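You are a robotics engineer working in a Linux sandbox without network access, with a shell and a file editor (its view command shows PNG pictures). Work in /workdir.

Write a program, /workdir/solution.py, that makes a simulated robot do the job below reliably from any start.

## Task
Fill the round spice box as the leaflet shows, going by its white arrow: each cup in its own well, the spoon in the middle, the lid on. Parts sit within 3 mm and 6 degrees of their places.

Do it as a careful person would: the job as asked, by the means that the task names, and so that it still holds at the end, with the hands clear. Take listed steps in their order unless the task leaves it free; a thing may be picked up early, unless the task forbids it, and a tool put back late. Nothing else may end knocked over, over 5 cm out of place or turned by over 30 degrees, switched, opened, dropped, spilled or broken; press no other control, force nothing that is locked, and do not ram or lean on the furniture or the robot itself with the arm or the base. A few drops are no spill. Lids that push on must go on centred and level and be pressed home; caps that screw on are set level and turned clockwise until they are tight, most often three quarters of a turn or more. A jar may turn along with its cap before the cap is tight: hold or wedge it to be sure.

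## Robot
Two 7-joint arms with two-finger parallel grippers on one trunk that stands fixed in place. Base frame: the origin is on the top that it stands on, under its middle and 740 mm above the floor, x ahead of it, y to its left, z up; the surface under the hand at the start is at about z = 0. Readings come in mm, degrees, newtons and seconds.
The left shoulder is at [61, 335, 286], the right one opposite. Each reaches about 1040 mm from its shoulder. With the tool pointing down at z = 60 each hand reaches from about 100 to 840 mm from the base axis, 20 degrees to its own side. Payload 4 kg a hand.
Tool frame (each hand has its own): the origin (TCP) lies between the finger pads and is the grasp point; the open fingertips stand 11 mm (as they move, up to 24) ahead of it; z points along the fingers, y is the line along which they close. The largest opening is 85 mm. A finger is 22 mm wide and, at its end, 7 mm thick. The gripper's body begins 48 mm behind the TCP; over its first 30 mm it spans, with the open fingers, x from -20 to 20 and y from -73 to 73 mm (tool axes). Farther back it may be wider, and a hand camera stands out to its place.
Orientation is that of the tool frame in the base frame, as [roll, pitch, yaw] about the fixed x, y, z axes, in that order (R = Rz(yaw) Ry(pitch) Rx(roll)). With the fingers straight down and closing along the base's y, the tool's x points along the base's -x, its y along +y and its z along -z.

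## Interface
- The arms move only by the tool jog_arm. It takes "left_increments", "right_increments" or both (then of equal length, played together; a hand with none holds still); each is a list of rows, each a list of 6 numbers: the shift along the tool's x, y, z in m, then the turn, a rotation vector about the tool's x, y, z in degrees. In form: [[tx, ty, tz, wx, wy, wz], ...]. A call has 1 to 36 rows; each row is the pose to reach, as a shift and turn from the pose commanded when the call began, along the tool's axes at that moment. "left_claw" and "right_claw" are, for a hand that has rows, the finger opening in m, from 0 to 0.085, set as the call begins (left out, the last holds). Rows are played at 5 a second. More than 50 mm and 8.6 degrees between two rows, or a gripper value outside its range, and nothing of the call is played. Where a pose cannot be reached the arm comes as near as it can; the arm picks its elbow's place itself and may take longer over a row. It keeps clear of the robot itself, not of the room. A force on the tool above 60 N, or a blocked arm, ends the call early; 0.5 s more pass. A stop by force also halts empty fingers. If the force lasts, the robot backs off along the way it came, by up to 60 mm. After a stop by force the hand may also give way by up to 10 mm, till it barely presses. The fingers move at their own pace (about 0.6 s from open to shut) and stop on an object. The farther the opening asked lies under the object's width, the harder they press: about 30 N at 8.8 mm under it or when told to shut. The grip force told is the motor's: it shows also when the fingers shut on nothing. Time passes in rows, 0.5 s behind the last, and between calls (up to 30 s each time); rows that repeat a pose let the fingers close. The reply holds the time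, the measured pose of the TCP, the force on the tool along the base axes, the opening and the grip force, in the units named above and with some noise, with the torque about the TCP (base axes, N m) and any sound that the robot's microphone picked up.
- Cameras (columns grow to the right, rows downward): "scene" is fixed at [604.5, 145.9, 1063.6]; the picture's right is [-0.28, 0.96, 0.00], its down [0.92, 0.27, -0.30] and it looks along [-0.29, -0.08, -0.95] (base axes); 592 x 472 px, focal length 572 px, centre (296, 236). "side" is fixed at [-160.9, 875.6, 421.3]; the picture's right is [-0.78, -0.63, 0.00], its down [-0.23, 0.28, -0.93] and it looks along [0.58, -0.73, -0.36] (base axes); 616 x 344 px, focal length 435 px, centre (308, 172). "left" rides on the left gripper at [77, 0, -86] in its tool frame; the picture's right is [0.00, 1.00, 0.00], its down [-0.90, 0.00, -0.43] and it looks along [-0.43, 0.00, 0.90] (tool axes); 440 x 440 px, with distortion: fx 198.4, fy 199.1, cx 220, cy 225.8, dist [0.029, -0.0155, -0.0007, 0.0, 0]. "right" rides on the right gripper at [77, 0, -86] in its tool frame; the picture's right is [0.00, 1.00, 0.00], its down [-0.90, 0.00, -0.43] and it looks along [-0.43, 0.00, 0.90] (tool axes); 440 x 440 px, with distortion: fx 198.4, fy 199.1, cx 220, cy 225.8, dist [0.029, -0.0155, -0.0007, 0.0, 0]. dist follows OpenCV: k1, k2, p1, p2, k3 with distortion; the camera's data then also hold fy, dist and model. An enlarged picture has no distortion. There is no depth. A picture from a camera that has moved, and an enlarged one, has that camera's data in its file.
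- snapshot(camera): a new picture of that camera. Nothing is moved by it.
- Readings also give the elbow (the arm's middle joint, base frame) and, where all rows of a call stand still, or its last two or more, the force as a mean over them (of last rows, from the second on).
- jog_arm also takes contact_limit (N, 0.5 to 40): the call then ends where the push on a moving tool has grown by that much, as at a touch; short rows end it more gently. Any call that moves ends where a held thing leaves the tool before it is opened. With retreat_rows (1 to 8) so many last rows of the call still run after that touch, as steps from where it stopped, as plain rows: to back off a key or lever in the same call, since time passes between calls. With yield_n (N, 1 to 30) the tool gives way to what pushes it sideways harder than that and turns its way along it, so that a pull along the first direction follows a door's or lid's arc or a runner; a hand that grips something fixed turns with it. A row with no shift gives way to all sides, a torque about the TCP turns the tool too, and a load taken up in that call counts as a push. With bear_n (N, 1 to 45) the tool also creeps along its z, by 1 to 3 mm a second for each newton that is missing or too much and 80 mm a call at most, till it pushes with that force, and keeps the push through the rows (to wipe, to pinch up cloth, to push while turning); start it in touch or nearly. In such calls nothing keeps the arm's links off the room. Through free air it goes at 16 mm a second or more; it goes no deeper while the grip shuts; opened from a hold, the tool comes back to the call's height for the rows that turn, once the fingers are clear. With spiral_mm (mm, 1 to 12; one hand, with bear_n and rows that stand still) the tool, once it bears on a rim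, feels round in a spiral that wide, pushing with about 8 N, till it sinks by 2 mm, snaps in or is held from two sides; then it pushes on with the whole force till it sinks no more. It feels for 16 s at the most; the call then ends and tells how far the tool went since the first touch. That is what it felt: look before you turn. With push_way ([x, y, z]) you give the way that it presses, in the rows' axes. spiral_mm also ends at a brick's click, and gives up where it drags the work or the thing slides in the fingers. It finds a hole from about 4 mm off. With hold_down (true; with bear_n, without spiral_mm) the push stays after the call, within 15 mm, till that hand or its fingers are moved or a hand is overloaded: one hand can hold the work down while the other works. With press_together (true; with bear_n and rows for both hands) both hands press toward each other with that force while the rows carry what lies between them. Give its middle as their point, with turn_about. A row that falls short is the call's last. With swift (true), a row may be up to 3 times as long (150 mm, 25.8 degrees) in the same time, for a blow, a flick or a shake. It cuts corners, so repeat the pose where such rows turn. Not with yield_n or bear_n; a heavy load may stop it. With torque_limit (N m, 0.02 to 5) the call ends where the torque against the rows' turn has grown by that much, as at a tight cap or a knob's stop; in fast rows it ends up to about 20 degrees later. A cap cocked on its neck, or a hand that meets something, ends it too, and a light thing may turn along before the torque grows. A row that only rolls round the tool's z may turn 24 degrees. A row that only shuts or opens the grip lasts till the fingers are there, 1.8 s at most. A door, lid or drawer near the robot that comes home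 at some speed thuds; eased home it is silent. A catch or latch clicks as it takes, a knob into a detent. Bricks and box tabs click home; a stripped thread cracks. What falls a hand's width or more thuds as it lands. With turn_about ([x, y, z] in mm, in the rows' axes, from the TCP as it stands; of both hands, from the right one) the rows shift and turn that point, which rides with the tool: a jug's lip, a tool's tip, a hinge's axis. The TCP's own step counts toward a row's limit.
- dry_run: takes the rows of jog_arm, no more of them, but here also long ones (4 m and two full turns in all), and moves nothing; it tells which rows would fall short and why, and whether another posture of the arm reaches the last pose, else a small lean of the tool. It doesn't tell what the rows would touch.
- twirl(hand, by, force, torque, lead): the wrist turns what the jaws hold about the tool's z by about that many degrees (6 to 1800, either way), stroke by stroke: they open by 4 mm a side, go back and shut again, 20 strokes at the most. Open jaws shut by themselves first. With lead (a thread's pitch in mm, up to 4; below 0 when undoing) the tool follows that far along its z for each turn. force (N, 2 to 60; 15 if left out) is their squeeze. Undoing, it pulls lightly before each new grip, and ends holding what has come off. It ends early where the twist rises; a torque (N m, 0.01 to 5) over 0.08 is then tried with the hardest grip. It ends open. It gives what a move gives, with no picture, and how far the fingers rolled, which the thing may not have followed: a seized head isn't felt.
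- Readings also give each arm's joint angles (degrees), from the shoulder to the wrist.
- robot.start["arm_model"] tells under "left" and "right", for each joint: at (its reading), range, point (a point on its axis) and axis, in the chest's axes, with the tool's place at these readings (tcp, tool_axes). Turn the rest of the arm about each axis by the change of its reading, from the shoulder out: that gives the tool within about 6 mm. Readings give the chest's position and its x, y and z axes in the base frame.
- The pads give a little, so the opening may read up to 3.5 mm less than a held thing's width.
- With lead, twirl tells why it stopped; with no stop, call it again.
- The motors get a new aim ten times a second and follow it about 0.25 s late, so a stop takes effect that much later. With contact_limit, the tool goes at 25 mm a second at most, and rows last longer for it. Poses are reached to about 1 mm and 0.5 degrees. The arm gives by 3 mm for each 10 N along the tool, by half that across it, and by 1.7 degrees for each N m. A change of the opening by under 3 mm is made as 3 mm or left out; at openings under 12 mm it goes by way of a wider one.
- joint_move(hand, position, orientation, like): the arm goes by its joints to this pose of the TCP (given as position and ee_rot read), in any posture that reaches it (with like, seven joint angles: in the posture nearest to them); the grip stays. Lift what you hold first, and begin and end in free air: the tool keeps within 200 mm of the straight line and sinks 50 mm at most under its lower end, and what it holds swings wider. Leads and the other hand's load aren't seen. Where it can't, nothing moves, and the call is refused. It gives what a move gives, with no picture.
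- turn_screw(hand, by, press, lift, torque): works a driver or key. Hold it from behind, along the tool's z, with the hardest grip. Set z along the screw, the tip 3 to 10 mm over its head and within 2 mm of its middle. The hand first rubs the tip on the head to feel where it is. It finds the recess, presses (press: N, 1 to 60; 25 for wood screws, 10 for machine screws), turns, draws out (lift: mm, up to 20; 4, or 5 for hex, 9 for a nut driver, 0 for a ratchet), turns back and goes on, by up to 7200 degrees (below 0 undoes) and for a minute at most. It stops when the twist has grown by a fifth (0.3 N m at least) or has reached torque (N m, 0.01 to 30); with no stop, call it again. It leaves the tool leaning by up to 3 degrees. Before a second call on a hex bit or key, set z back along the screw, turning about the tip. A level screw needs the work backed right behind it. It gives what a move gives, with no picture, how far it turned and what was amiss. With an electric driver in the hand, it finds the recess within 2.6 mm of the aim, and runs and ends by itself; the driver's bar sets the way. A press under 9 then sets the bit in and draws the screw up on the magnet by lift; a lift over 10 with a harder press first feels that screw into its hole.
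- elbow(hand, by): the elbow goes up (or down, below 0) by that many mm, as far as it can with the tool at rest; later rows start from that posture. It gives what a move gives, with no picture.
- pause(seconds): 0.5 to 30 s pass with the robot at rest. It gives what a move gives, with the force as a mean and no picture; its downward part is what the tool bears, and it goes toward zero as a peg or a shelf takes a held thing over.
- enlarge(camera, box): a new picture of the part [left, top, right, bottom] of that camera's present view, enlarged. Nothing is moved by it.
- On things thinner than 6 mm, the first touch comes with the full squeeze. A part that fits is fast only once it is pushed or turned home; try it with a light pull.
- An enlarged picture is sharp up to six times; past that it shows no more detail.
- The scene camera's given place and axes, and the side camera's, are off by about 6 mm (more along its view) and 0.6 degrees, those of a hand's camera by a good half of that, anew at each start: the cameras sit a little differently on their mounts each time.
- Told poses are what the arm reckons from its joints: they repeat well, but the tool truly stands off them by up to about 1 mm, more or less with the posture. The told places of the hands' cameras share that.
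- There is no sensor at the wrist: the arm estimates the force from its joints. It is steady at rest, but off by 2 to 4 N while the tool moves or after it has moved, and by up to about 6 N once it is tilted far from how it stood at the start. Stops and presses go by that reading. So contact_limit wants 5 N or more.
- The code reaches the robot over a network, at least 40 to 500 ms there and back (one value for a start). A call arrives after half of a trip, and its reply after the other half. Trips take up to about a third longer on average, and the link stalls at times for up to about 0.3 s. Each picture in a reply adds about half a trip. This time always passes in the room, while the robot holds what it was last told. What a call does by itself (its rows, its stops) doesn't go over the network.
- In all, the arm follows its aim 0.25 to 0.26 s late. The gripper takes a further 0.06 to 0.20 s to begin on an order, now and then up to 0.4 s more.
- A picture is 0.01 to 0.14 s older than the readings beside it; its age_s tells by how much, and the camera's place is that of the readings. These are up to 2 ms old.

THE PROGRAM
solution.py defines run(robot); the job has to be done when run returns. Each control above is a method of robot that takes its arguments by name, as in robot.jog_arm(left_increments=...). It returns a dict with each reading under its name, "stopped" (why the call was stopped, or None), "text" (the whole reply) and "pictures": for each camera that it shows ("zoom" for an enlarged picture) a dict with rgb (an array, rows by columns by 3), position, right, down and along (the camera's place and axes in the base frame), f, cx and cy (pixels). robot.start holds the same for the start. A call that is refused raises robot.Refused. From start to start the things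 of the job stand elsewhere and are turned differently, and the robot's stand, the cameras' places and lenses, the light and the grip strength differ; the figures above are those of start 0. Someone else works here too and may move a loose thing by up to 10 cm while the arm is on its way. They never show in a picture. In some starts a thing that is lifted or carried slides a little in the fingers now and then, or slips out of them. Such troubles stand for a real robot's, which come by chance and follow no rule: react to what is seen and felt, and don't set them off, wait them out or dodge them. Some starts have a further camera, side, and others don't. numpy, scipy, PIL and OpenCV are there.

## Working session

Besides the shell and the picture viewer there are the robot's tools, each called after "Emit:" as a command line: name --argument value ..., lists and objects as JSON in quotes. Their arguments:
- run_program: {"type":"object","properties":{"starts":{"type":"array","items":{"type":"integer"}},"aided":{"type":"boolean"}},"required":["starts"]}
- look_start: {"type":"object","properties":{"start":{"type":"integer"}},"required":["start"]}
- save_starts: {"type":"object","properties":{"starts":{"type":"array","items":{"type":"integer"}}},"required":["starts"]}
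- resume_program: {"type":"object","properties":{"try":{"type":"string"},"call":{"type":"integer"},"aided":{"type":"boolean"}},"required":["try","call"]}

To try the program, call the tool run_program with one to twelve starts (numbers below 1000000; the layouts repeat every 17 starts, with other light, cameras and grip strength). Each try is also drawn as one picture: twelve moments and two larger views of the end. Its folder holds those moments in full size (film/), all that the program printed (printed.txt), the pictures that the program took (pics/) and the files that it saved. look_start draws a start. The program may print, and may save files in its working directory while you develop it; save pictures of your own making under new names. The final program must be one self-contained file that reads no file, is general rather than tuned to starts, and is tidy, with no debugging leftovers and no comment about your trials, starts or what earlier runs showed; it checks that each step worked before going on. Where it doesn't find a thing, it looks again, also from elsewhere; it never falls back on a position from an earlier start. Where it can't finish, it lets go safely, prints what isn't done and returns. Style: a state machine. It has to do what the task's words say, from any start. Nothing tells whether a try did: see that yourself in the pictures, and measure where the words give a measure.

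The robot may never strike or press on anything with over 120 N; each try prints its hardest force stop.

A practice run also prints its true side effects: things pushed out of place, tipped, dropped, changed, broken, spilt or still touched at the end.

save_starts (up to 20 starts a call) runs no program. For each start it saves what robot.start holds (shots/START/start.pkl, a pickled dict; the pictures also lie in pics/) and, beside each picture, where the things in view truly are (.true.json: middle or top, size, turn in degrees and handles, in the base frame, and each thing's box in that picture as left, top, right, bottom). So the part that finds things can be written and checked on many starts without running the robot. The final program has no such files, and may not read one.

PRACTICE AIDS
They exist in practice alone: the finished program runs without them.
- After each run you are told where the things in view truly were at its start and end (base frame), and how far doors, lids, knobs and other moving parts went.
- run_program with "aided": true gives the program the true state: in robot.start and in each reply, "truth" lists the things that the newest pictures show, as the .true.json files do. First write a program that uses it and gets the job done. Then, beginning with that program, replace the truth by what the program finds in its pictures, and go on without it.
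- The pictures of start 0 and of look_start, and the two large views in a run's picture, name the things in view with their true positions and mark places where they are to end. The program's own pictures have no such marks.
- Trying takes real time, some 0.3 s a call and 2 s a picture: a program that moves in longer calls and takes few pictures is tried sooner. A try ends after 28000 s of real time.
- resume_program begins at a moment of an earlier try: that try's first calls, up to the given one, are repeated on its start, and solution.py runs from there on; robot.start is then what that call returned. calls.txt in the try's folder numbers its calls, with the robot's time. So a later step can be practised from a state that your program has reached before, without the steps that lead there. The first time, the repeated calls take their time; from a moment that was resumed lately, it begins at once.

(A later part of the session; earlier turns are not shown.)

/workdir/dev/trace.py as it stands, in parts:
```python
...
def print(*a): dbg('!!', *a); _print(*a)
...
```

Emit:
run_program --starts '[162,163,164,165,166,167,168,169,170,171,172,173]'

```text
start 162: the program ran to its end; ended at 476 s after 255 calls; force stops 0; side effects: none; picture: runs/046_start162/film.png
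truly, at the start (base frame, mm): spice box middle [303.0, -107.0, 10.0], turned -86.0 degrees; turmeric cup middle [36.0, 199.0, 16.0], turned 86.0 degrees; clove cup middle [416.0, 248.0, 20.0], turned -91.0 degrees; rose petal cup middle [175.0, 254.0, 16.0], turned -133.0 degrees; cardamom cup middle [352.0, 246.0, 20.0], turned 3.0 degrees; chilli cup middle [414.0, 166.0, 20.0], turned -91.0 degrees; rock sugar cup middle [274.0, 160.0, 20.0], turned 146.0 degrees; cinnamon cup middle [331.0, 85.0, 20.0], turned -91.0 degrees; dried peel cup middle [421.0, 67.0, 20.0], turned -162.0 degrees; spice spoon middle [332.0, 167.0, 18.0], turned -91.0 degrees; clear lid middle [338.0, -368.0, 31.0], turned -90.0 degrees; spice box leaflet middle [575.0, -84.0, 133.0], turned -90.0 degrees; cup tray middle [332.0, 167.0, 7.0], turned -91.0 degrees; napkin middle [265.0, 393.0, 20.0], its own corners [[274.0, 407.0, 1.0], [168.0, 337.0, 3.0], [165.0, 433.0, 8.0], [269.0, 368.0, 54.0]], 19% lying open
truly, at the end (base frame, mm): spice box middle [303.0, -107.0, 10.0], turned -86.0 degrees; turmeric cup middle [337.0, -178.0, 24.0], turned -151.0 degrees; clove cup middle [376.0, -132.0, 24.0], turned -87.0 degrees; rose petal cup middle [372.0, -73.0, 24.0], turned -118.0 degrees; cardamom cup middle [328.0, -34.0, 24.0], turned -27.0 degrees; chilli cup middle [268.0, -38.0, 24.0], turned -167.0 degrees; rock sugar cup middle [229.0, -83.0, 24.0], turned -172.0 degrees; cinnamon cup middle [233.0, -142.0, 24.0], turned -7.0 degrees; dried peel cup middle [277.0, -182.0, 24.0], turned -132.0 degrees; spice spoon middle [303.0, -108.0, 22.0], turned -86.0 degrees; clear lid middle [303.0, -107.0, 43.0], turned -25.0 degrees; napkin middle [265.0, 393.0, 20.0], its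 own corners [[274.0, 407.0, 1.0], [168.0, 337.0, 3.0], [165.0, 433.0, 8.0], [269.0, 368.0, 54.0]], 19% lying open; cup tray middle [332.0, 167.0, 7.0], turned -91.0 degrees
rose petal: stopped in row 6 (left hand): the held thing left the tool; the commanded pose is now the measured one
The box is filled and its lid is on.

start 163: the program ran to its end; ended at 478 s after 240 calls; force stops 0; side effects: none; picture: runs/046_start163/film.png
truly, at the start (base frame, mm): spice box middle [302.0, -145.0, 10.0], turned -92.0 degrees; turmeric cup middle [256.0, 40.0, 20.0], turned -90.0 degrees; clove cup middle [420.0, 204.0, 20.0], turned -90.0 degrees; rose petal cup middle [162.0, 190.0, 16.0], turned -29.0 degrees; cardamom cup middle [339.0, 219.0, 20.0], turned -93.0 degrees; chilli cup middle [420.0, 122.0, 20.0], turned -90.0 degrees; rock sugar cup middle [177.0, 95.0, 16.0], turned -67.0 degrees; cinnamon cup middle [338.0, 40.0, 20.0], turned -90.0 degrees; dried peel cup middle [420.0, 40.0, 20.0], turned -90.0 degrees; spice spoon middle [338.0, 122.0, 18.0], turned -90.0 degrees; clear lid middle [324.0, -406.0, 31.0], turned -91.0 degrees; spice box leaflet middle [570.0, -148.0, 133.0], turned -90.0 degrees; cup tray middle [338.0, 122.0, 7.0], turned -90.0 degrees; napkin middle [265.0, 343.0, 20.0], its own corners [[274.0, 357.0, 1.0], [168.0, 287.0, 3.0], [165.0, 383.0, 8.0], [269.0, 318.0, 54.0]], 19% lying open
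truly, at the end (base frame, mm): spice box middle [302.0, -145.0, 10.0], turned -92.0 degrees; turmeric cup middle [329.0, -219.0, 24.0], turned -54.0 degrees; clove cup middle [373.0, -178.0, 24.0], turned -99.0 degrees; rose petal cup middle [375.0, -119.0, 24.0], turned -15.0 degrees; cardamom cup middle [334.0, -74.0, 24.0], turned -118.0 degrees; chilli cup middle [276.0, -72.0, 24.0], turned -86.0 degrees; rock sugar cup middle [231.0, -112.0, 24.0], turned -63.0 degrees; cinnamon cup middle [229.0, -172.0, 24.0], turned -54.0 degrees; dried peel cup middle [270.0, -215.0, 24.0], turned 72.0 degrees; spice spoon middle [302.0, -145.0, 22.0], turned -92.0 degrees; clear lid middle [303.0, -145.0, 43.0], turned -25.0 degrees; napkin middle [265.0, 343.0, 20.0], its own corners [[274.0, 357.0, 1.0], [168.0, 287.0, 3.0], [165.0, 383.0, 8.0], [269.0, 318.0, 54.0]], 19% lying open; cup tray middle [338.0, 122.0, 7.0], turned -90.0 degrees
The box is filled and its lid is on.

start 164: the program ran to its end; ended at 538 s after 280 calls; force stops 0; side effects: none; picture: runs/046_start164/film.png
truly, at the start (base frame, mm): spice box middle [358.0, 58.0, 10.0], turned -86.0 degrees; turmeric cup middle [306.0, 240.0, 20.0], turned -90.0 degrees; clove cup middle [470.0, 404.0, 20.0], turned -90.0 degrees; rose petal cup middle [128.0, 455.0, 16.0], turned 115.0 degrees; cardamom cup middle [388.0, 404.0, 20.0], turned -90.0 degrees; chilli cup middle [470.0, 322.0, 20.0], turned -90.0 degrees; rock sugar cup middle [306.0, 372.0, 20.0], turned 176.0 degrees; cinnamon cup middle [388.0, 240.0, 20.0], turned -90.0 degrees; dried peel cup middle [470.0, 240.0, 20.0], turned -90.0 degrees; spice spoon middle [388.0, 322.0, 18.0], turned -90.0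 degrees; clear lid middle [379.0, -212.0, 31.0], turned -81.0 degrees; napkin middle [315.0, 543.0, 20.0], its own corners [[324.0, 557.0, 1.0], [218.0, 487.0, 3.0], [215.0, 583.0, 8.0], [319.0, 518.0, 54.0]], 19% lying open; spice box leaflet middle [621.0, 35.0, 133.0], turned -90.0 degrees; cup tray middle [388.0, 322.0, 7.0], turned -90.0 degrees
truly, at the end (base frame, mm): spice box middle [358.0, 58.0, 10.0], turned -86.0 degrees; turmeric cup middle [393.0, -12.0, 24.0], turned -149.0 degrees; clove cup middle [432.0, 33.0, 24.0], turned -136.0 degrees; rose petal cup middle [428.0, 93.0, 24.0], turned 36.0 degrees; cardamom cup middle [382.0, 133.0, 24.0], turned -142.0 degrees; chilli cup middle [323.0, 128.0, 24.0], turned -106.0 degrees; rock sugar cup middle [284.0, 82.0, 24.0], turned 166.0 degrees; cinnamon cup middle [288.0, 23.0, 24.0], turned -175.0 degrees; dried peel cup middle [334.0, -17.0, 24.0], turned -119.0 degrees; spice spoon middle [358.0, 58.0, 22.0], turned -86.0 degrees; clear lid middle [358.0, 58.0, 43.0], turned -54.0 degrees; napkin middle [315.0, 543.0, 20.0], its own corners [[324.0, 557.0, 1.0], [218.0, 487.0, 3.0], [215.0, 583.0, 8.0], [319.0, 518.0, 54.0]], 19% lying open; cup tray middle [388.0, 322.0, 7.0], turned -90.0 degrees
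cinnamon: stopped in row 5 (left hand): the held thing left the tool; the commanded pose is now the measured one
rock sugar: stopped in row 9 (left hand): the held thing left the tool; the commanded pose is now the measured one
lid: it has been moved
The box is filled and its lid is on.

start 165: the program ran to its end; ended at 456 s after 242 calls; force stops 0; side effects: none; picture: runs/046_start165/film.png
truly, at the start (base frame, mm): spice box middle [374.0, -51.0, 10.0], turned -85.0 degrees; turmeric cup middle [212.0, 179.0, 16.0], turned -154.0 degrees; clove cup middle [470.0, 304.0, 20.0], turned -90.0 degrees; rose petal cup middle [306.0, 304.0, 20.0], turned -90.0 degrees; cardamom cup middle [388.0, 304.0, 20.0], turned -90.0 degrees; chilli cup middle [485.0, 209.0, 20.0], turned -161.0 degrees; rock sugar cup middle [174.0, 258.0, 16.0], turned -160.0 degrees; cinnamon cup middle [388.0, 140.0, 20.0], turned -90.0 degrees; dried peel cup middle [470.0, 140.0, 20.0], turned -90.0 degrees; spice spoon middle [388.0, 222.0, 18.0], turned -90.0 degrees; clear lid middle [394.0, -314.0, 31.0], turned -92.0 degrees; spice box leaflet middle [627.0, -59.0, 133.0], turned -89.0 degrees; cup tray middle [388.0, 222.0, 7.0], turned -90.0 degrees; napkin middle [315.0, 443.0, 20.0], its own corners [[324.0, 457.0, 1.0], [218.0, 387.0, 3.0], [215.0, 483.0, 8.0], [319.0, 418.0, 54.0]], 19% lying open
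truly, at the end (base frame, mm): spice box middle [374.0, -51.0, 10.0], turned -85.0 degrees; turmeric cup middle [409.0, -120.0, 24.0], turned -66.0 degrees; clove cup middle [447.0, -76.0, 24.0], turned -96.0 degrees; rose petal cup middle [443.0, -16.0, 24.0], turned -104.0 degrees; cardamom cup middle [398.0, 23.0, 24.0], turned -127.0 degrees; chilli cup middle [338.0, 19.0, 24.0], turned -167.0 degrees; rock sugar cup middle [300.0, -28.0, 24.0], turned 157.0 degrees; cinnamon cup middle [304.0, -87.0, 24.0], turned -174.0 degrees; dried peel cup middle [350.0, -126.0, 24.0], turned -130.0 degrees; spice spoon middle [374.0, -52.0, 22.0], turned -85.0 degrees; clear lid middle [373.0, -51.0, 43.0], turned -45.0 degrees; napkin middle [315.0, 443.0, 20.0], its own corners [[324.0, 457.0, 1.0], [218.0, 387.0, 3.0], [215.0, 483.0, 8.0], [319.0, 418.0, 54.0]], 19% lying open; cup tray middle [388.0, 222.0, 7.0], turned -90.0 degrees
The box is filled and its lid is on.

start 166: the program ran to its end; ended at 467 s after 245 calls; force stops 0; side effects: none; picture: runs/046_start166/film.png
truly, at the start (base frame, mm): spice box middle [318.0, -2.0, 10.0], turned -89.0 degrees; turmeric cup middle [256.0, 190.0, 20.0], turned -90.0 degrees; clove cup middle [420.0, 354.0, 20.0], turned -90.0 degrees; rose petal cup middle [256.0, 354.0, 20.0], turned -90.0 degrees; cardamom cup middle [338.0, 354.0, 20.0], turned -90.0 degrees; chilli cup middle [395.0, 287.0, 20.0], turned 105.0 degrees; rock sugar cup middle [269.0, 282.0, 20.0], turned 148.0 degrees; cinnamon cup middle [338.0, 190.0, 20.0], turned -90.0 degrees; dried peel cup middle [420.0, 190.0, 20.0], turned -90.0 degrees; spice spoon middle [338.0, 272.0, 18.0], turned -90.0 degrees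; clear lid middle [319.0, -257.0, 31.0], turned -90.0 degrees; spice box leaflet middle [570.0, 2.0, 133.0], turned -90.0 degrees; napkin middle [265.0, 493.0, 20.0], its own corners [[274.0, 507.0, 1.0], [168.0, 437.0, 3.0], [165.0, 533.0, 8.0], [269.0, 468.0, 54.0]], 19% lying open; cup tray middle [338.0, 272.0, 7.0], turned -90.0 degrees; letter tray middle [548.0, 467.0, -168.0], turned -90.0 degrees
truly, at the end (base frame, mm): spice box middle [318.0, -3.0, 10.0], turned -89.0 degrees; turmeric cup middle [349.0, -75.0, 24.0], turned -170.0 degrees; clove cup middle [390.0, -32.0, 24.0], turned -106.0 degrees; rose petal cup middle [390.0, 27.0, 24.0], turned -98.0 degrees; cardamom cup middle [348.0, 70.0, 24.0], turned -136.0 degrees; chilli cup middle [288.0, 69.0, 24.0], turned 109.0 degrees; rock sugar cup middle [246.0, 26.0, 24.0], turned 75.0 degrees; cinnamon cup middle [246.0, -33.0, 24.0], turned -90.0 degrees; dried peel cup middle [289.0, -75.0, 24.0], turned -112.0 degrees; spice spoon middle [318.0, -2.0, 22.0], turned -90.0 degrees; clear lid middle [318.0, -2.0, 43.0], turned -52.0 degrees; napkin middle [265.0, 493.0, 20.0], its own corners [[274.0, 507.0, 1.0], [168.0, 437.0, 3.0], [165.0, 533.0, 8.0], [269.0, 468.0, 54.0]], 19% lying open; cup tray middle [338.0, 272.0, 7.0], turned -90.0 degrees
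The box is filled and its lid is on.

start 167: the program ran to its end; ended at 545 s after 260 calls; force stops 0; side effects: none; picture: runs/046_start167/film.png
truly, at the start (base frame, mm): spice box middle [383.0, -155.0, 10.0], turned -88.0 degrees; turmeric cup middle [306.0, 40.0, 20.0], turned -90.0 degrees; clove cup middle [470.0, 204.0, 20.0], turned -90.0 degrees; rose petal cup middle [168.0, 263.0, 16.0], turned -67.0 degrees; cardamom cup middle [407.0, 202.0, 20.0], turned -84.0 degrees; chilli cup middle [449.0, 128.0, 20.0], turned 24.0 degrees; rock sugar cup middle [85.0, 231.0, 16.0], turned 44.0 degrees; cinnamon cup middle [388.0, 40.0, 20.0], turned -90.0 degrees; dried peel cup middle [470.0, 40.0, 20.0], turned -90.0 degrees; spice spoon middle [388.0, 122.0, 18.0], turned -90.0 degrees; clear lid middle [371.0, -410.0, 31.0], turned -92.0 degrees; spice box leaflet middle [620.0, -148.0, 133.0], turned -90.0 degrees; cup tray middle [388.0, 122.0, 7.0], turned -90.0 degrees; napkin middle [315.0, 343.0, 20.0], its own corners [[324.0, 357.0, 1.0], [218.0, 287.0, 3.0], [215.0, 383.0, 8.0], [319.0, 318.0, 54.0]], 19% lying open
truly, at the end (base frame, mm): spice box middle [383.0, -155.0, 10.0], turned -88.0 degrees; turmeric cup middle [416.0, -226.0, 24.0], turned -171.0 degrees; clove cup middle [457.0, -183.0, 24.0], turned -106.0 degrees; rose petal cup middle [455.0, -123.0, 24.0], turned 84.0 degrees; cardamom cup middle [410.0, -83.0, 24.0], turned -114.0 degrees; chilli cup middle [351.0, -84.0, 24.0], turned 78.0 degrees; rock sugar cup middle [310.0, -128.0, 24.0], turned -174.0 degrees; cinnamon cup middle [312.0, -187.0, 24.0], turned -80.0 degrees; dried peel cup middle [356.0, -229.0, 24.0], turned -108.0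 degrees; spice spoon middle [383.0, -156.0, 22.0], turned -87.0 degrees; clear lid middle [383.0, -156.0, 43.0], turned -38.0 degrees; napkin middle [315.0, 343.0, 20.0], its own corners [[324.0, 357.0, 1.0], [218.0, 287.0, 3.0], [215.0, 383.0, 8.0], [319.0, 318.0, 54.0]], 19% lying open; cup tray middle [388.0, 122.0, 7.0], turned -90.0 degrees
The box is filled and its lid is on.

start 168: the program ran to its end; ended at 482 s after 252 calls; force stops 0; side effects: none; picture: runs/046_start168/film.png
truly, at the start (base frame, mm): spice box middle [355.0, -65.0, 10.0], turned -93.0 degrees; turmeric cup middle [212.0, 98.0, 16.0], turned -99.0 degrees; clove cup middle [474.0, 317.0, 20.0], turned 13.0 degrees; rose petal cup middle [302.0, 292.0, 20.0], turned -160.0 degrees; cardamom cup middle [388.0, 304.0, 20.0], turned -90.0 degrees; chilli cup middle [441.0, 240.0, 20.0], turned -89.0 degrees; rock sugar cup middle [176.0, 271.0, 16.0], turned 146.0 degrees; cinnamon cup middle [388.0, 140.0, 20.0], turned -90.0 degrees; dried peel cup middle [470.0, 140.0, 20.0], turned -90.0 degrees; spice spoon middle [388.0, 222.0, 18.0], turned -90.0 degrees; clear lid middle [388.0, -318.0, 31.0], turned -90.0 degrees; spice box leaflet middle [620.0, -48.0, 133.0], turned -90.0 degrees; napkin middle [315.0, 443.0, 20.0], its own corners [[324.0, 457.0, 1.0], [218.0, 387.0, 3.0], [215.0, 483.0, 8.0], [319.0, 418.0, 54.0]], 19% lying open; cup tray middle [388.0, 222.0, 7.0], turned -90.0 degrees
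truly, at the end (base frame, mm): spice box middle [355.0, -65.0, 10.0], turned -93.0 degrees; turmeric cup middle [381.0, -138.0, 24.0], turned -99.0 degrees; clove cup middle [426.0, -97.0, 24.0], turned 5.0 degrees; rose petal cup middle [429.0, -38.0, 24.0], turned 174.0 degrees; cardamom cup middle [388.0, 6.0, 24.0], turned -124.0 degrees; chilli cup middle [329.0, 8.0, 24.0], turned -85.0 degrees; rock sugar cup middle [285.0, -32.0, 24.0], turned 104.0 degrees; cinnamon cup middle [282.0, -91.0, 24.0], turned -89.0 degrees; dried peel cup middle [323.0, -136.0, 24.0], turned -130.0 degrees; spice spoon middle [355.0, -65.0, 22.0], turned -92.0 degrees; clear lid middle [356.0, -64.0, 43.0], turned -48.0 degrees; napkin middle [315.0, 443.0, 20.0], its own corners [[324.0, 457.0, 1.0], [218.0, 387.0, 3.0], [215.0, 483.0, 8.0], [319.0, 418.0, 54.0]], 19% lying open; cup tray middle [388.0, 222.0, 7.0], turned -90.0 degrees
cinnamon: stopped in row 8 (left hand): the held thing left the tool; the commanded pose is now the measured one
The box is filled and its lid is on.

start 169: the program ran to its end; ended at 547 s after 257 calls; force stops 0; side effects: none; picture: runs/046_start169/film.png
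truly, at the start (base frame, mm): spice box middle [351.0, -74.0, 10.0], turned -91.0 degrees; turmeric cup middle [306.0, 140.0, 20.0], turned -90.0 degrees; clove cup middle [470.0, 304.0, 20.0], turned -90.0 degrees; rose petal cup middle [179.0, 395.0, 16.0], turned 9.0 degrees; cardamom cup middle [348.0, 310.0, 20.0], turned -117.0 degrees; chilli cup middle [466.0, 233.0, 20.0], turned -171.0 degrees; rock sugar cup middle [306.0, 222.0, 20.0], turned -90.0 degrees; cinnamon cup middle [388.0, 140.0, 20.0], turned -90.0 degrees; dried peel cup middle [470.0, 140.0, 20.0], turned -90.0 degrees; spice spoon middle [388.0, 222.0, 18.0], turned -90.0 degrees; clear lid middle [388.0, -318.0, 31.0], turned -90.0 degrees; spice box leaflet middle [620.0, -48.0, 133.0], turned -90.0 degrees; cup tray middle [388.0, 222.0, 7.0], turned -90.0 degrees; napkin middle [315.0, 443.0, 20.0], its own corners [[324.0, 457.0, 1.0], [218.0, 387.0, 3.0], [215.0, 483.0, 8.0], [319.0, 418.0, 54.0]], 19% lying open
truly, at the end (base frame, mm): spice box middle [350.0, -74.0, 10.0], turned -91.0 degrees; turmeric cup middle [380.0, -146.0, 24.0], turned -89.0 degrees; clove cup middle [422.0, -105.0, 24.0], turned -91.0 degrees; rose petal cup middle [423.0, -45.0, 24.0], turned -36.0 degrees; cardamom cup middle [381.0, -2.0, 24.0], turned -155.0 degrees; chilli cup middle [322.0, -1.0, 24.0], turned -177.0 degrees; rock sugar cup middle [279.0, -44.0, 24.0], turned -142.0 degrees; cinnamon cup middle [278.0, -103.0, 24.0], turned -174.0 degrees; dried peel cup middle [320.0, -146.0, 24.0], turned -120.0 degrees; spice spoon middle [351.0, -75.0, 22.0], turned -91.0 degrees; clear lid middle [350.0, -73.0, 43.0], turned -42.0 degrees; napkin middle [315.0, 443.0, 20.0], its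 own corners [[324.0, 457.0, 1.0], [218.0, 387.0, 3.0], [215.0, 483.0, 8.0], [319.0, 418.0, 54.0]], 19% lying open; cup tray middle [388.0, 222.0, 7.0], turned -90.0 degrees
rose petal: stopped in row 24 (left hand): the held thing left the tool; the commanded pose is now the measured one
The box is filled and its lid is on.

start 170: the program ran to its end; ended at 590 s after 252 calls; force stops 0; side effects: none; picture: runs/046_start170/film.png
truly, at the start (base frame, mm): spice box middle [373.0, 42.0, 10.0], turned -86.0 degrees; turmeric cup middle [195.0, 197.0, 16.0], turned 13.0 degrees; clove cup middle [485.0, 387.0, 20.0], turned 96.0 degrees; rose petal cup middle [142.0, 451.0, 16.0], turned 94.0 degrees; cardamom cup middle [388.0, 404.0, 20.0], turned -90.0 degrees; chilli cup middle [470.0, 322.0, 20.0], turned -90.0 degrees; rock sugar cup middle [306.0, 360.0, 20.0], turned -74.0 degrees; cinnamon cup middle [388.0, 240.0, 20.0], turned -90.0 degrees; dried peel cup middle [478.0, 256.0, 20.0], turned -104.0 degrees; spice spoon middle [388.0, 322.0, 18.0], turned -90.0 degrees; clear lid middle [388.0, -218.0, 31.0], turned -90.0 degrees; napkin middle [315.0, 543.0, 20.0], its own corners [[324.0, 557.0, 1.0], [218.0, 487.0, 3.0], [215.0, 583.0, 8.0], [319.0, 518.0, 54.0]], 19% lying open; cup tray middle [388.0, 322.0, 7.0], turned -90.0 degrees; spice box leaflet middle [631.0, 77.0, 133.0], turned -89.0 degrees
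truly, at the end (base frame, mm): spice box middle [373.0, 42.0, 10.0], turned -86.0 degrees; turmeric cup middle [408.0, -28.0, 24.0], turned 95.0 degrees; clove cup middle [447.0, 18.0, 24.0], turned 80.0 degrees; rose petal cup middle [442.0, 77.0, 24.0], turned -2.0 degrees; cardamom cup middle [397.0, 115.0, 24.0], turned -138.0 degrees; chilli cup middle [338.0, 111.0, 24.0], turned -106.0 degrees; rock sugar cup middle [299.0, 66.0, 24.0], turned -144.0 degrees; cinnamon cup middle [303.0, 6.0, 24.0], turned -174.0 degrees; dried peel cup middle [348.0, -32.0, 24.0], turned -152.0 degrees; spice spoon middle [372.0, 41.0, 22.0], turned -85.0 degrees; clear lid middle [373.0, 42.0, 43.0], turned -64.0 degrees; napkin middle [315.0, 543.0, 20.0], its own corners [[324.0, 557.0, 1.0], [218.0, 487.0, 3.0], [215.0, 583.0, 8.0], [319.0, 518.0, 54.0]], 19% lying open; cup tray middle [388.0, 322.0, 7.0], turned -90.0 degrees
The box is filled and its lid is on.

start 171: the program ran to its end; ended at 440 s after 240 calls; force stops 0; side effects: none; picture: runs/046_start171/film.png
truly, at the start (base frame, mm): spice box middle [365.0, 45.0, 10.0], turned -90.0 degrees; turmeric cup middle [306.0, 240.0, 20.0], turned -90.0 degrees; clove cup middle [470.0, 404.0, 20.0], turned -90.0 degrees; rose petal cup middle [207.0, 388.0, 16.0], turned -82.0 degrees; cardamom cup middle [388.0, 404.0, 20.0], turned -90.0 degrees; chilli cup middle [470.0, 322.0, 20.0], turned -90.0 degrees; rock sugar cup middle [333.0, 336.0, 20.0], turned 75.0 degrees; cinnamon cup middle [388.0, 240.0, 20.0], turned -90.0 degrees; dried peel cup middle [470.0, 240.0, 20.0], turned -90.0 degrees; spice spoon middle [388.0, 322.0, 18.0], turned -90.0 degrees; clear lid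 middle [376.0, -209.0, 31.0], turned -93.0 degrees; napkin middle [315.0, 543.0, 20.0], its own corners [[324.0, 557.0, 1.0], [218.0, 487.0, 3.0], [215.0, 583.0, 8.0], [319.0, 518.0, 54.0]], 19% lying open; cup tray middle [388.0, 322.0, 7.0], turned -90.0 degrees; spice box leaflet middle [620.0, 52.0, 133.0], turned -90.0 degrees
truly, at the end (base frame, mm): spice box middle [365.0, 45.0, 10.0], turned -90.0 degrees; turmeric cup middle [396.0, -27.0, 24.0], turned -62.0 degrees; clove cup middle [438.0, 15.0, 24.0], turned -86.0 degrees; rose petal cup middle [437.0, 75.0, 24.0], turned -106.0 degrees; cardamom cup middle [395.0, 117.0, 24.0], turned -137.0 degrees; chilli cup middle [336.0, 116.0, 24.0], turned -106.0 degrees; rock sugar cup middle [293.0, 74.0, 24.0], turned -8.0 degrees; cinnamon cup middle [294.0, 14.0, 24.0], turned -174.0 degrees; dried peel cup middle [336.0, -28.0, 24.0], turned -130.0 degrees; spice spoon middle [366.0, 45.0, 22.0], turned -89.0 degrees; clear lid middle [365.0, 45.0, 43.0], turned -67.0 degrees; napkin middle [315.0, 543.0, 20.0], its own corners [[324.0, 557.0, 1.0], [218.0, 487.0, 3.0], [215.0, 583.0, 8.0], [319.0, 518.0, 54.0]], 19% lying open; cup tray middle [388.0, 322.0, 7.0], turned -90.0 degrees
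The box is filled and its lid is on.

start 172: the program ran to its end; ended at 464 s after 239 calls; force stops 0; side effects: none; picture: runs/046_start172/film.png
truly, at the start (base frame, mm): spice box middle [348.0, -49.0, 10.0], turned -96.0 degrees; turmeric cup middle [116.0, 227.0, 16.0], turned 167.0 degrees; clove cup middle [470.0, 304.0, 20.0], turned -90.0 degrees; rose petal cup middle [196.0, 335.0, 16.0], turned -81.0 degrees; cardamom cup middle [399.0, 319.0, 20.0], turned 128.0 degrees; chilli cup middle [470.0, 222.0, 20.0], turned -90.0 degrees; rock sugar cup middle [306.0, 222.0, 20.0], turned -90.0 degrees; cinnamon cup middle [388.0, 140.0, 20.0], turned -90.0 degrees; dried peel cup middle [459.0, 149.0, 20.0], turned 2.0 degrees; spice spoon middle [388.0, 222.0, 18.0], turned -90.0 degrees; clear lid middle [378.0, -313.0, 31.0], turned -95.0 degrees; spice box leaflet middle [625.0, -67.0, 133.0], turned -89.0 degrees; napkin middle [315.0, 443.0, 20.0], its own corners [[324.0, 457.0, 1.0], [218.0, 387.0, 3.0], [215.0, 483.0, 8.0], [319.0, 418.0, 54.0]], 19% lying open; cup tray middle [388.0, 222.0, 7.0], turned -90.0 degrees
truly, at the end (base frame, mm): spice box middle [348.0, -49.0, 10.0], turned -96.0 degrees; turmeric cup middle [370.0, -124.0, 24.0], turned -98.0 degrees; clove cup middle [417.0, -87.0, 24.0], turned -100.0 degrees; rose petal cup middle [424.0, -27.0, 24.0], turned -3.0 degrees; cardamom cup middle [386.0, 20.0, 24.0], turned 82.0 degrees; chilli cup middle [326.0, 26.0, 24.0], turned -88.0 degrees; rock sugar cup middle [280.0, -11.0, 24.0], turned -134.0 degrees; cinnamon cup middle [274.0, -70.0, 24.0], turned -92.0 degrees; dried peel cup middle [311.0, -117.0, 24.0], turned -38.0 degrees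; spice spoon middle [349.0, -49.0, 22.0], turned -96.0 degrees; clear lid middle [348.0, -48.0, 43.0], turned -48.0 degrees; napkin middle [315.0, 443.0, 20.0], its own corners [[324.0, 457.0, 1.0], [218.0, 387.0, 3.0], [215.0, 483.0, 8.0], [319.0, 418.0, 54.0]], 19% lying open; cup tray middle [388.0, 222.0, 7.0], turned -90.0 degrees
The box is filled and its lid is on.

start 173: the program ran to its end; ended at 577 s after 265 calls; force stops 0; side effects: none; picture: runs/046_start173/film.png
truly, at the start (base frame, mm): spice box middle [356.0, -60.0, 10.0], turned -90.0 degrees; turmeric cup middle [294.0, 140.0, 20.0], turned -113.0 degrees; clove cup middle [470.0, 304.0, 20.0], turned -90.0 degrees; rose petal cup middle [171.0, 363.0, 16.0], turned 0.0 degrees; cardamom cup middle [356.0, 310.0, 20.0], turned 162.0 degrees; chilli cup middle [442.0, 238.0, 20.0], turned 76.0 degrees; rock sugar cup middle [306.0, 222.0, 20.0], turned -90.0 degrees; cinnamon cup middle [388.0, 140.0, 20.0], turned -90.0 degrees; dried peel cup middle [470.0, 140.0, 20.0], turned -90.0 degrees; spice spoon middle [388.0, 222.0, 18.0], turned -90.0 degrees; clear lid middle [390.0, -309.0, 31.0], turned -92.0 degrees; napkin middle [315.0, 443.0, 20.0], its own corners [[324.0, 457.0, 1.0], [218.0, 387.0, 3.0], [215.0, 483.0, 8.0], [319.0, 418.0, 54.0]], 19% lying open; cup tray middle [388.0, 222.0, 7.0], turned -90.0 degrees; spice box leaflet middle [634.0, -24.0, 133.0], turned -90.0 degrees
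truly, at the end (base frame, mm): spice box middle [356.0, -60.0, 10.0], turned -90.0 degrees; turmeric cup middle [386.0, -131.0, 24.0], turned -145.0 degrees; clove cup middle [428.0, -89.0, 24.0], turned -172.0 degrees; rose petal cup middle [428.0, -30.0, 24.0], turned -2.0 degrees; cardamom cup middle [386.0, 13.0, 24.0], turned 123.0 degrees; chilli cup middle [325.0, 12.0, 24.0], turned 89.0 degrees; rock sugar cup middle [284.0, -30.0, 24.0], turned -8.0 degrees; cinnamon cup middle [285.0, -90.0, 24.0], turned -174.0 degrees; dried peel cup middle [327.0, -132.0, 24.0], turned -130.0 degrees; spice spoon middle [356.0, -59.0, 22.0], turned -89.0 degrees; clear lid middle [355.0, -60.0, 43.0], turned -46.0 degrees; napkin middle [315.0, 443.0, 20.0], its own corners [[324.0, 457.0, 1.0], [218.0, 387.0, 3.0], [215.0, 483.0, 8.0], [319.0, 418.0, 54.0]], 19% lying open; cup tray middle [388.0, 222.0, 7.0], turned -90.0 degrees
clove: stopped in row 13 (left hand): the held thing left the tool; the commanded pose is now the measured one
The box is filled and its lid is on.
```

```bash
cd /workdir && ls runs/046_start162 && cat > /tmp/chk.py <<'E'
import numpy as np
# box x,y,yaw ; turmeric, clove, rose, cardamom, chilli, rock sugar, cinnamon, dried peel ; spoon x,y,yaw ; lid
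D={
162:((303,-107,-86),[(337,-178),(376,-132),(372,-73),(328,-34),(268,-38),(229,-83),(233,-142),(277,-182)],(303,-108,-86),(303,-107)),
163:((302,-145,-92),[(329,-219),(373,-178),(375,-119),(334,-74),(276,-72),(231,-112),(229,-172),(270,-215)],(302,-145,-92),(303,-145)),
164:((358,58,-86),[(393,-12),(432,33),(428,93),(382,133),(323,128),(284,82),(288,23),(334,-17)],(358,58,-86),(358,58)),
165:((374,-51,-85),[(409,-120),(447,-76),(443,-16),(398,23),(338,19),(300,-28),(304,-87),(350,-126)],(374,-52,-85),(373,-51)),
166:((318,-3,-89),[(349,-75),(390,-32),(390,27),(348,70),(288,69),(246,26),(246,-33),(289,-75)],(318,-2,-90),(318,-2)),
167:((383,-155,-88),[(416,-226),(457,-183),(455,-123),(410,-83),(351,-84),(310,-128),(312,-187),(356,-229)],(383,-156,-87),(383,-156)),
168:((355,-65,-93),[(381,-138),(426,-97),(429,-38),(388,6),(329,8),(285,-32),(282,-91),(323,-136)],(355,-65,-92),(356,-64)),
169:((350,-74,-91),[(380,-146),(422,-105),(423,-45),(381,-2),(322,-1),(279,-44),(278,-103),(320,-146)],(351,-75,-91),(350,-73)),
170:((373,42,-86),[(408,-28),(447,18),(442,77),(397,115),(338,111),(299,66),(303,6),(348,-32)],(372,41,-85),(373,42)),
171:((365,45,-90),[(396,-27),(438,15),(437,75),(395,117),(336,116),(293,74),(294,14),(336,-28)],(366,45,-89),(365,45)),
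172:((348,-49,-96),[(370,-124),(417,-87),(424,-27),(386,20),(326,26),(280,-11),(274,-70),(311,-117)],(349,-49,-96),(348,-48)),
173:((356,-60,-90),[(386,-131),(428,-89),(428,-30),(386,13),(325,12),(284,-30),(285,-90),(327,-132)],(356,-59,-89),(355,-60)),
}
# angle from the box's yaw, for turmeric, clove, rose, cardamom, chilli, sugar, cinnamon, peel
A=np.array([22.5,67.5,112.5,157.5,202.5,247.5,292.5,337.5])
for s,(b,c,sp,l) in D.items():
    a=np.radians(b[2]+A); w=np.c_[b[0]+78*np.cos(a),b[1]+78*np.sin(a)]
    e=np.hypot(*(np.array(c)-w).T)
    print(s,'cups max %.1f'%e.max(),'spoon %.1f mm %d deg'%(np.hypot(sp[0]-b[0],sp[1]-b[1]),abs(sp[2]-b[2])),'lid %.1f'%np.hypot(l[0]-b[0],l[1]-b[1]))
E
python /tmp/chk.py
```

```text
calls.txt
film
film.png
pics
printed.txt
solution.py
162 cups max 1.6 spoon 1.0 mm 0 deg lid 0.0
163 cups max 1.3 spoon 0.0 mm 0 deg lid 1.0
164 cups max 1.3 spoon 0.0 mm 0 deg lid 0.0
165 cups max 2.1 spoon 1.0 mm 0 deg lid 1.0
166 cups max 1.5 spoon 1.0 mm 1 deg lid 1.0
167 cups max 1.2 spoon 1.0 mm 1 deg lid 1.0
168 cups max 1.7 spoon 0.0 mm 1 deg lid 1.4
169 cups max 1.5 spoon 1.4 mm 0 deg lid 1.0
170 cups max 1.2 spoon 1.4 mm 1 deg lid 0.0
171 cups max 1.6 spoon 1.0 mm 1 deg lid 0.0
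172 cups max 1.4 spoon 1.0 mm 0 deg lid 1.0
173 cups max 1.2 spoon 1.0 mm 1 deg lid 1.0
```

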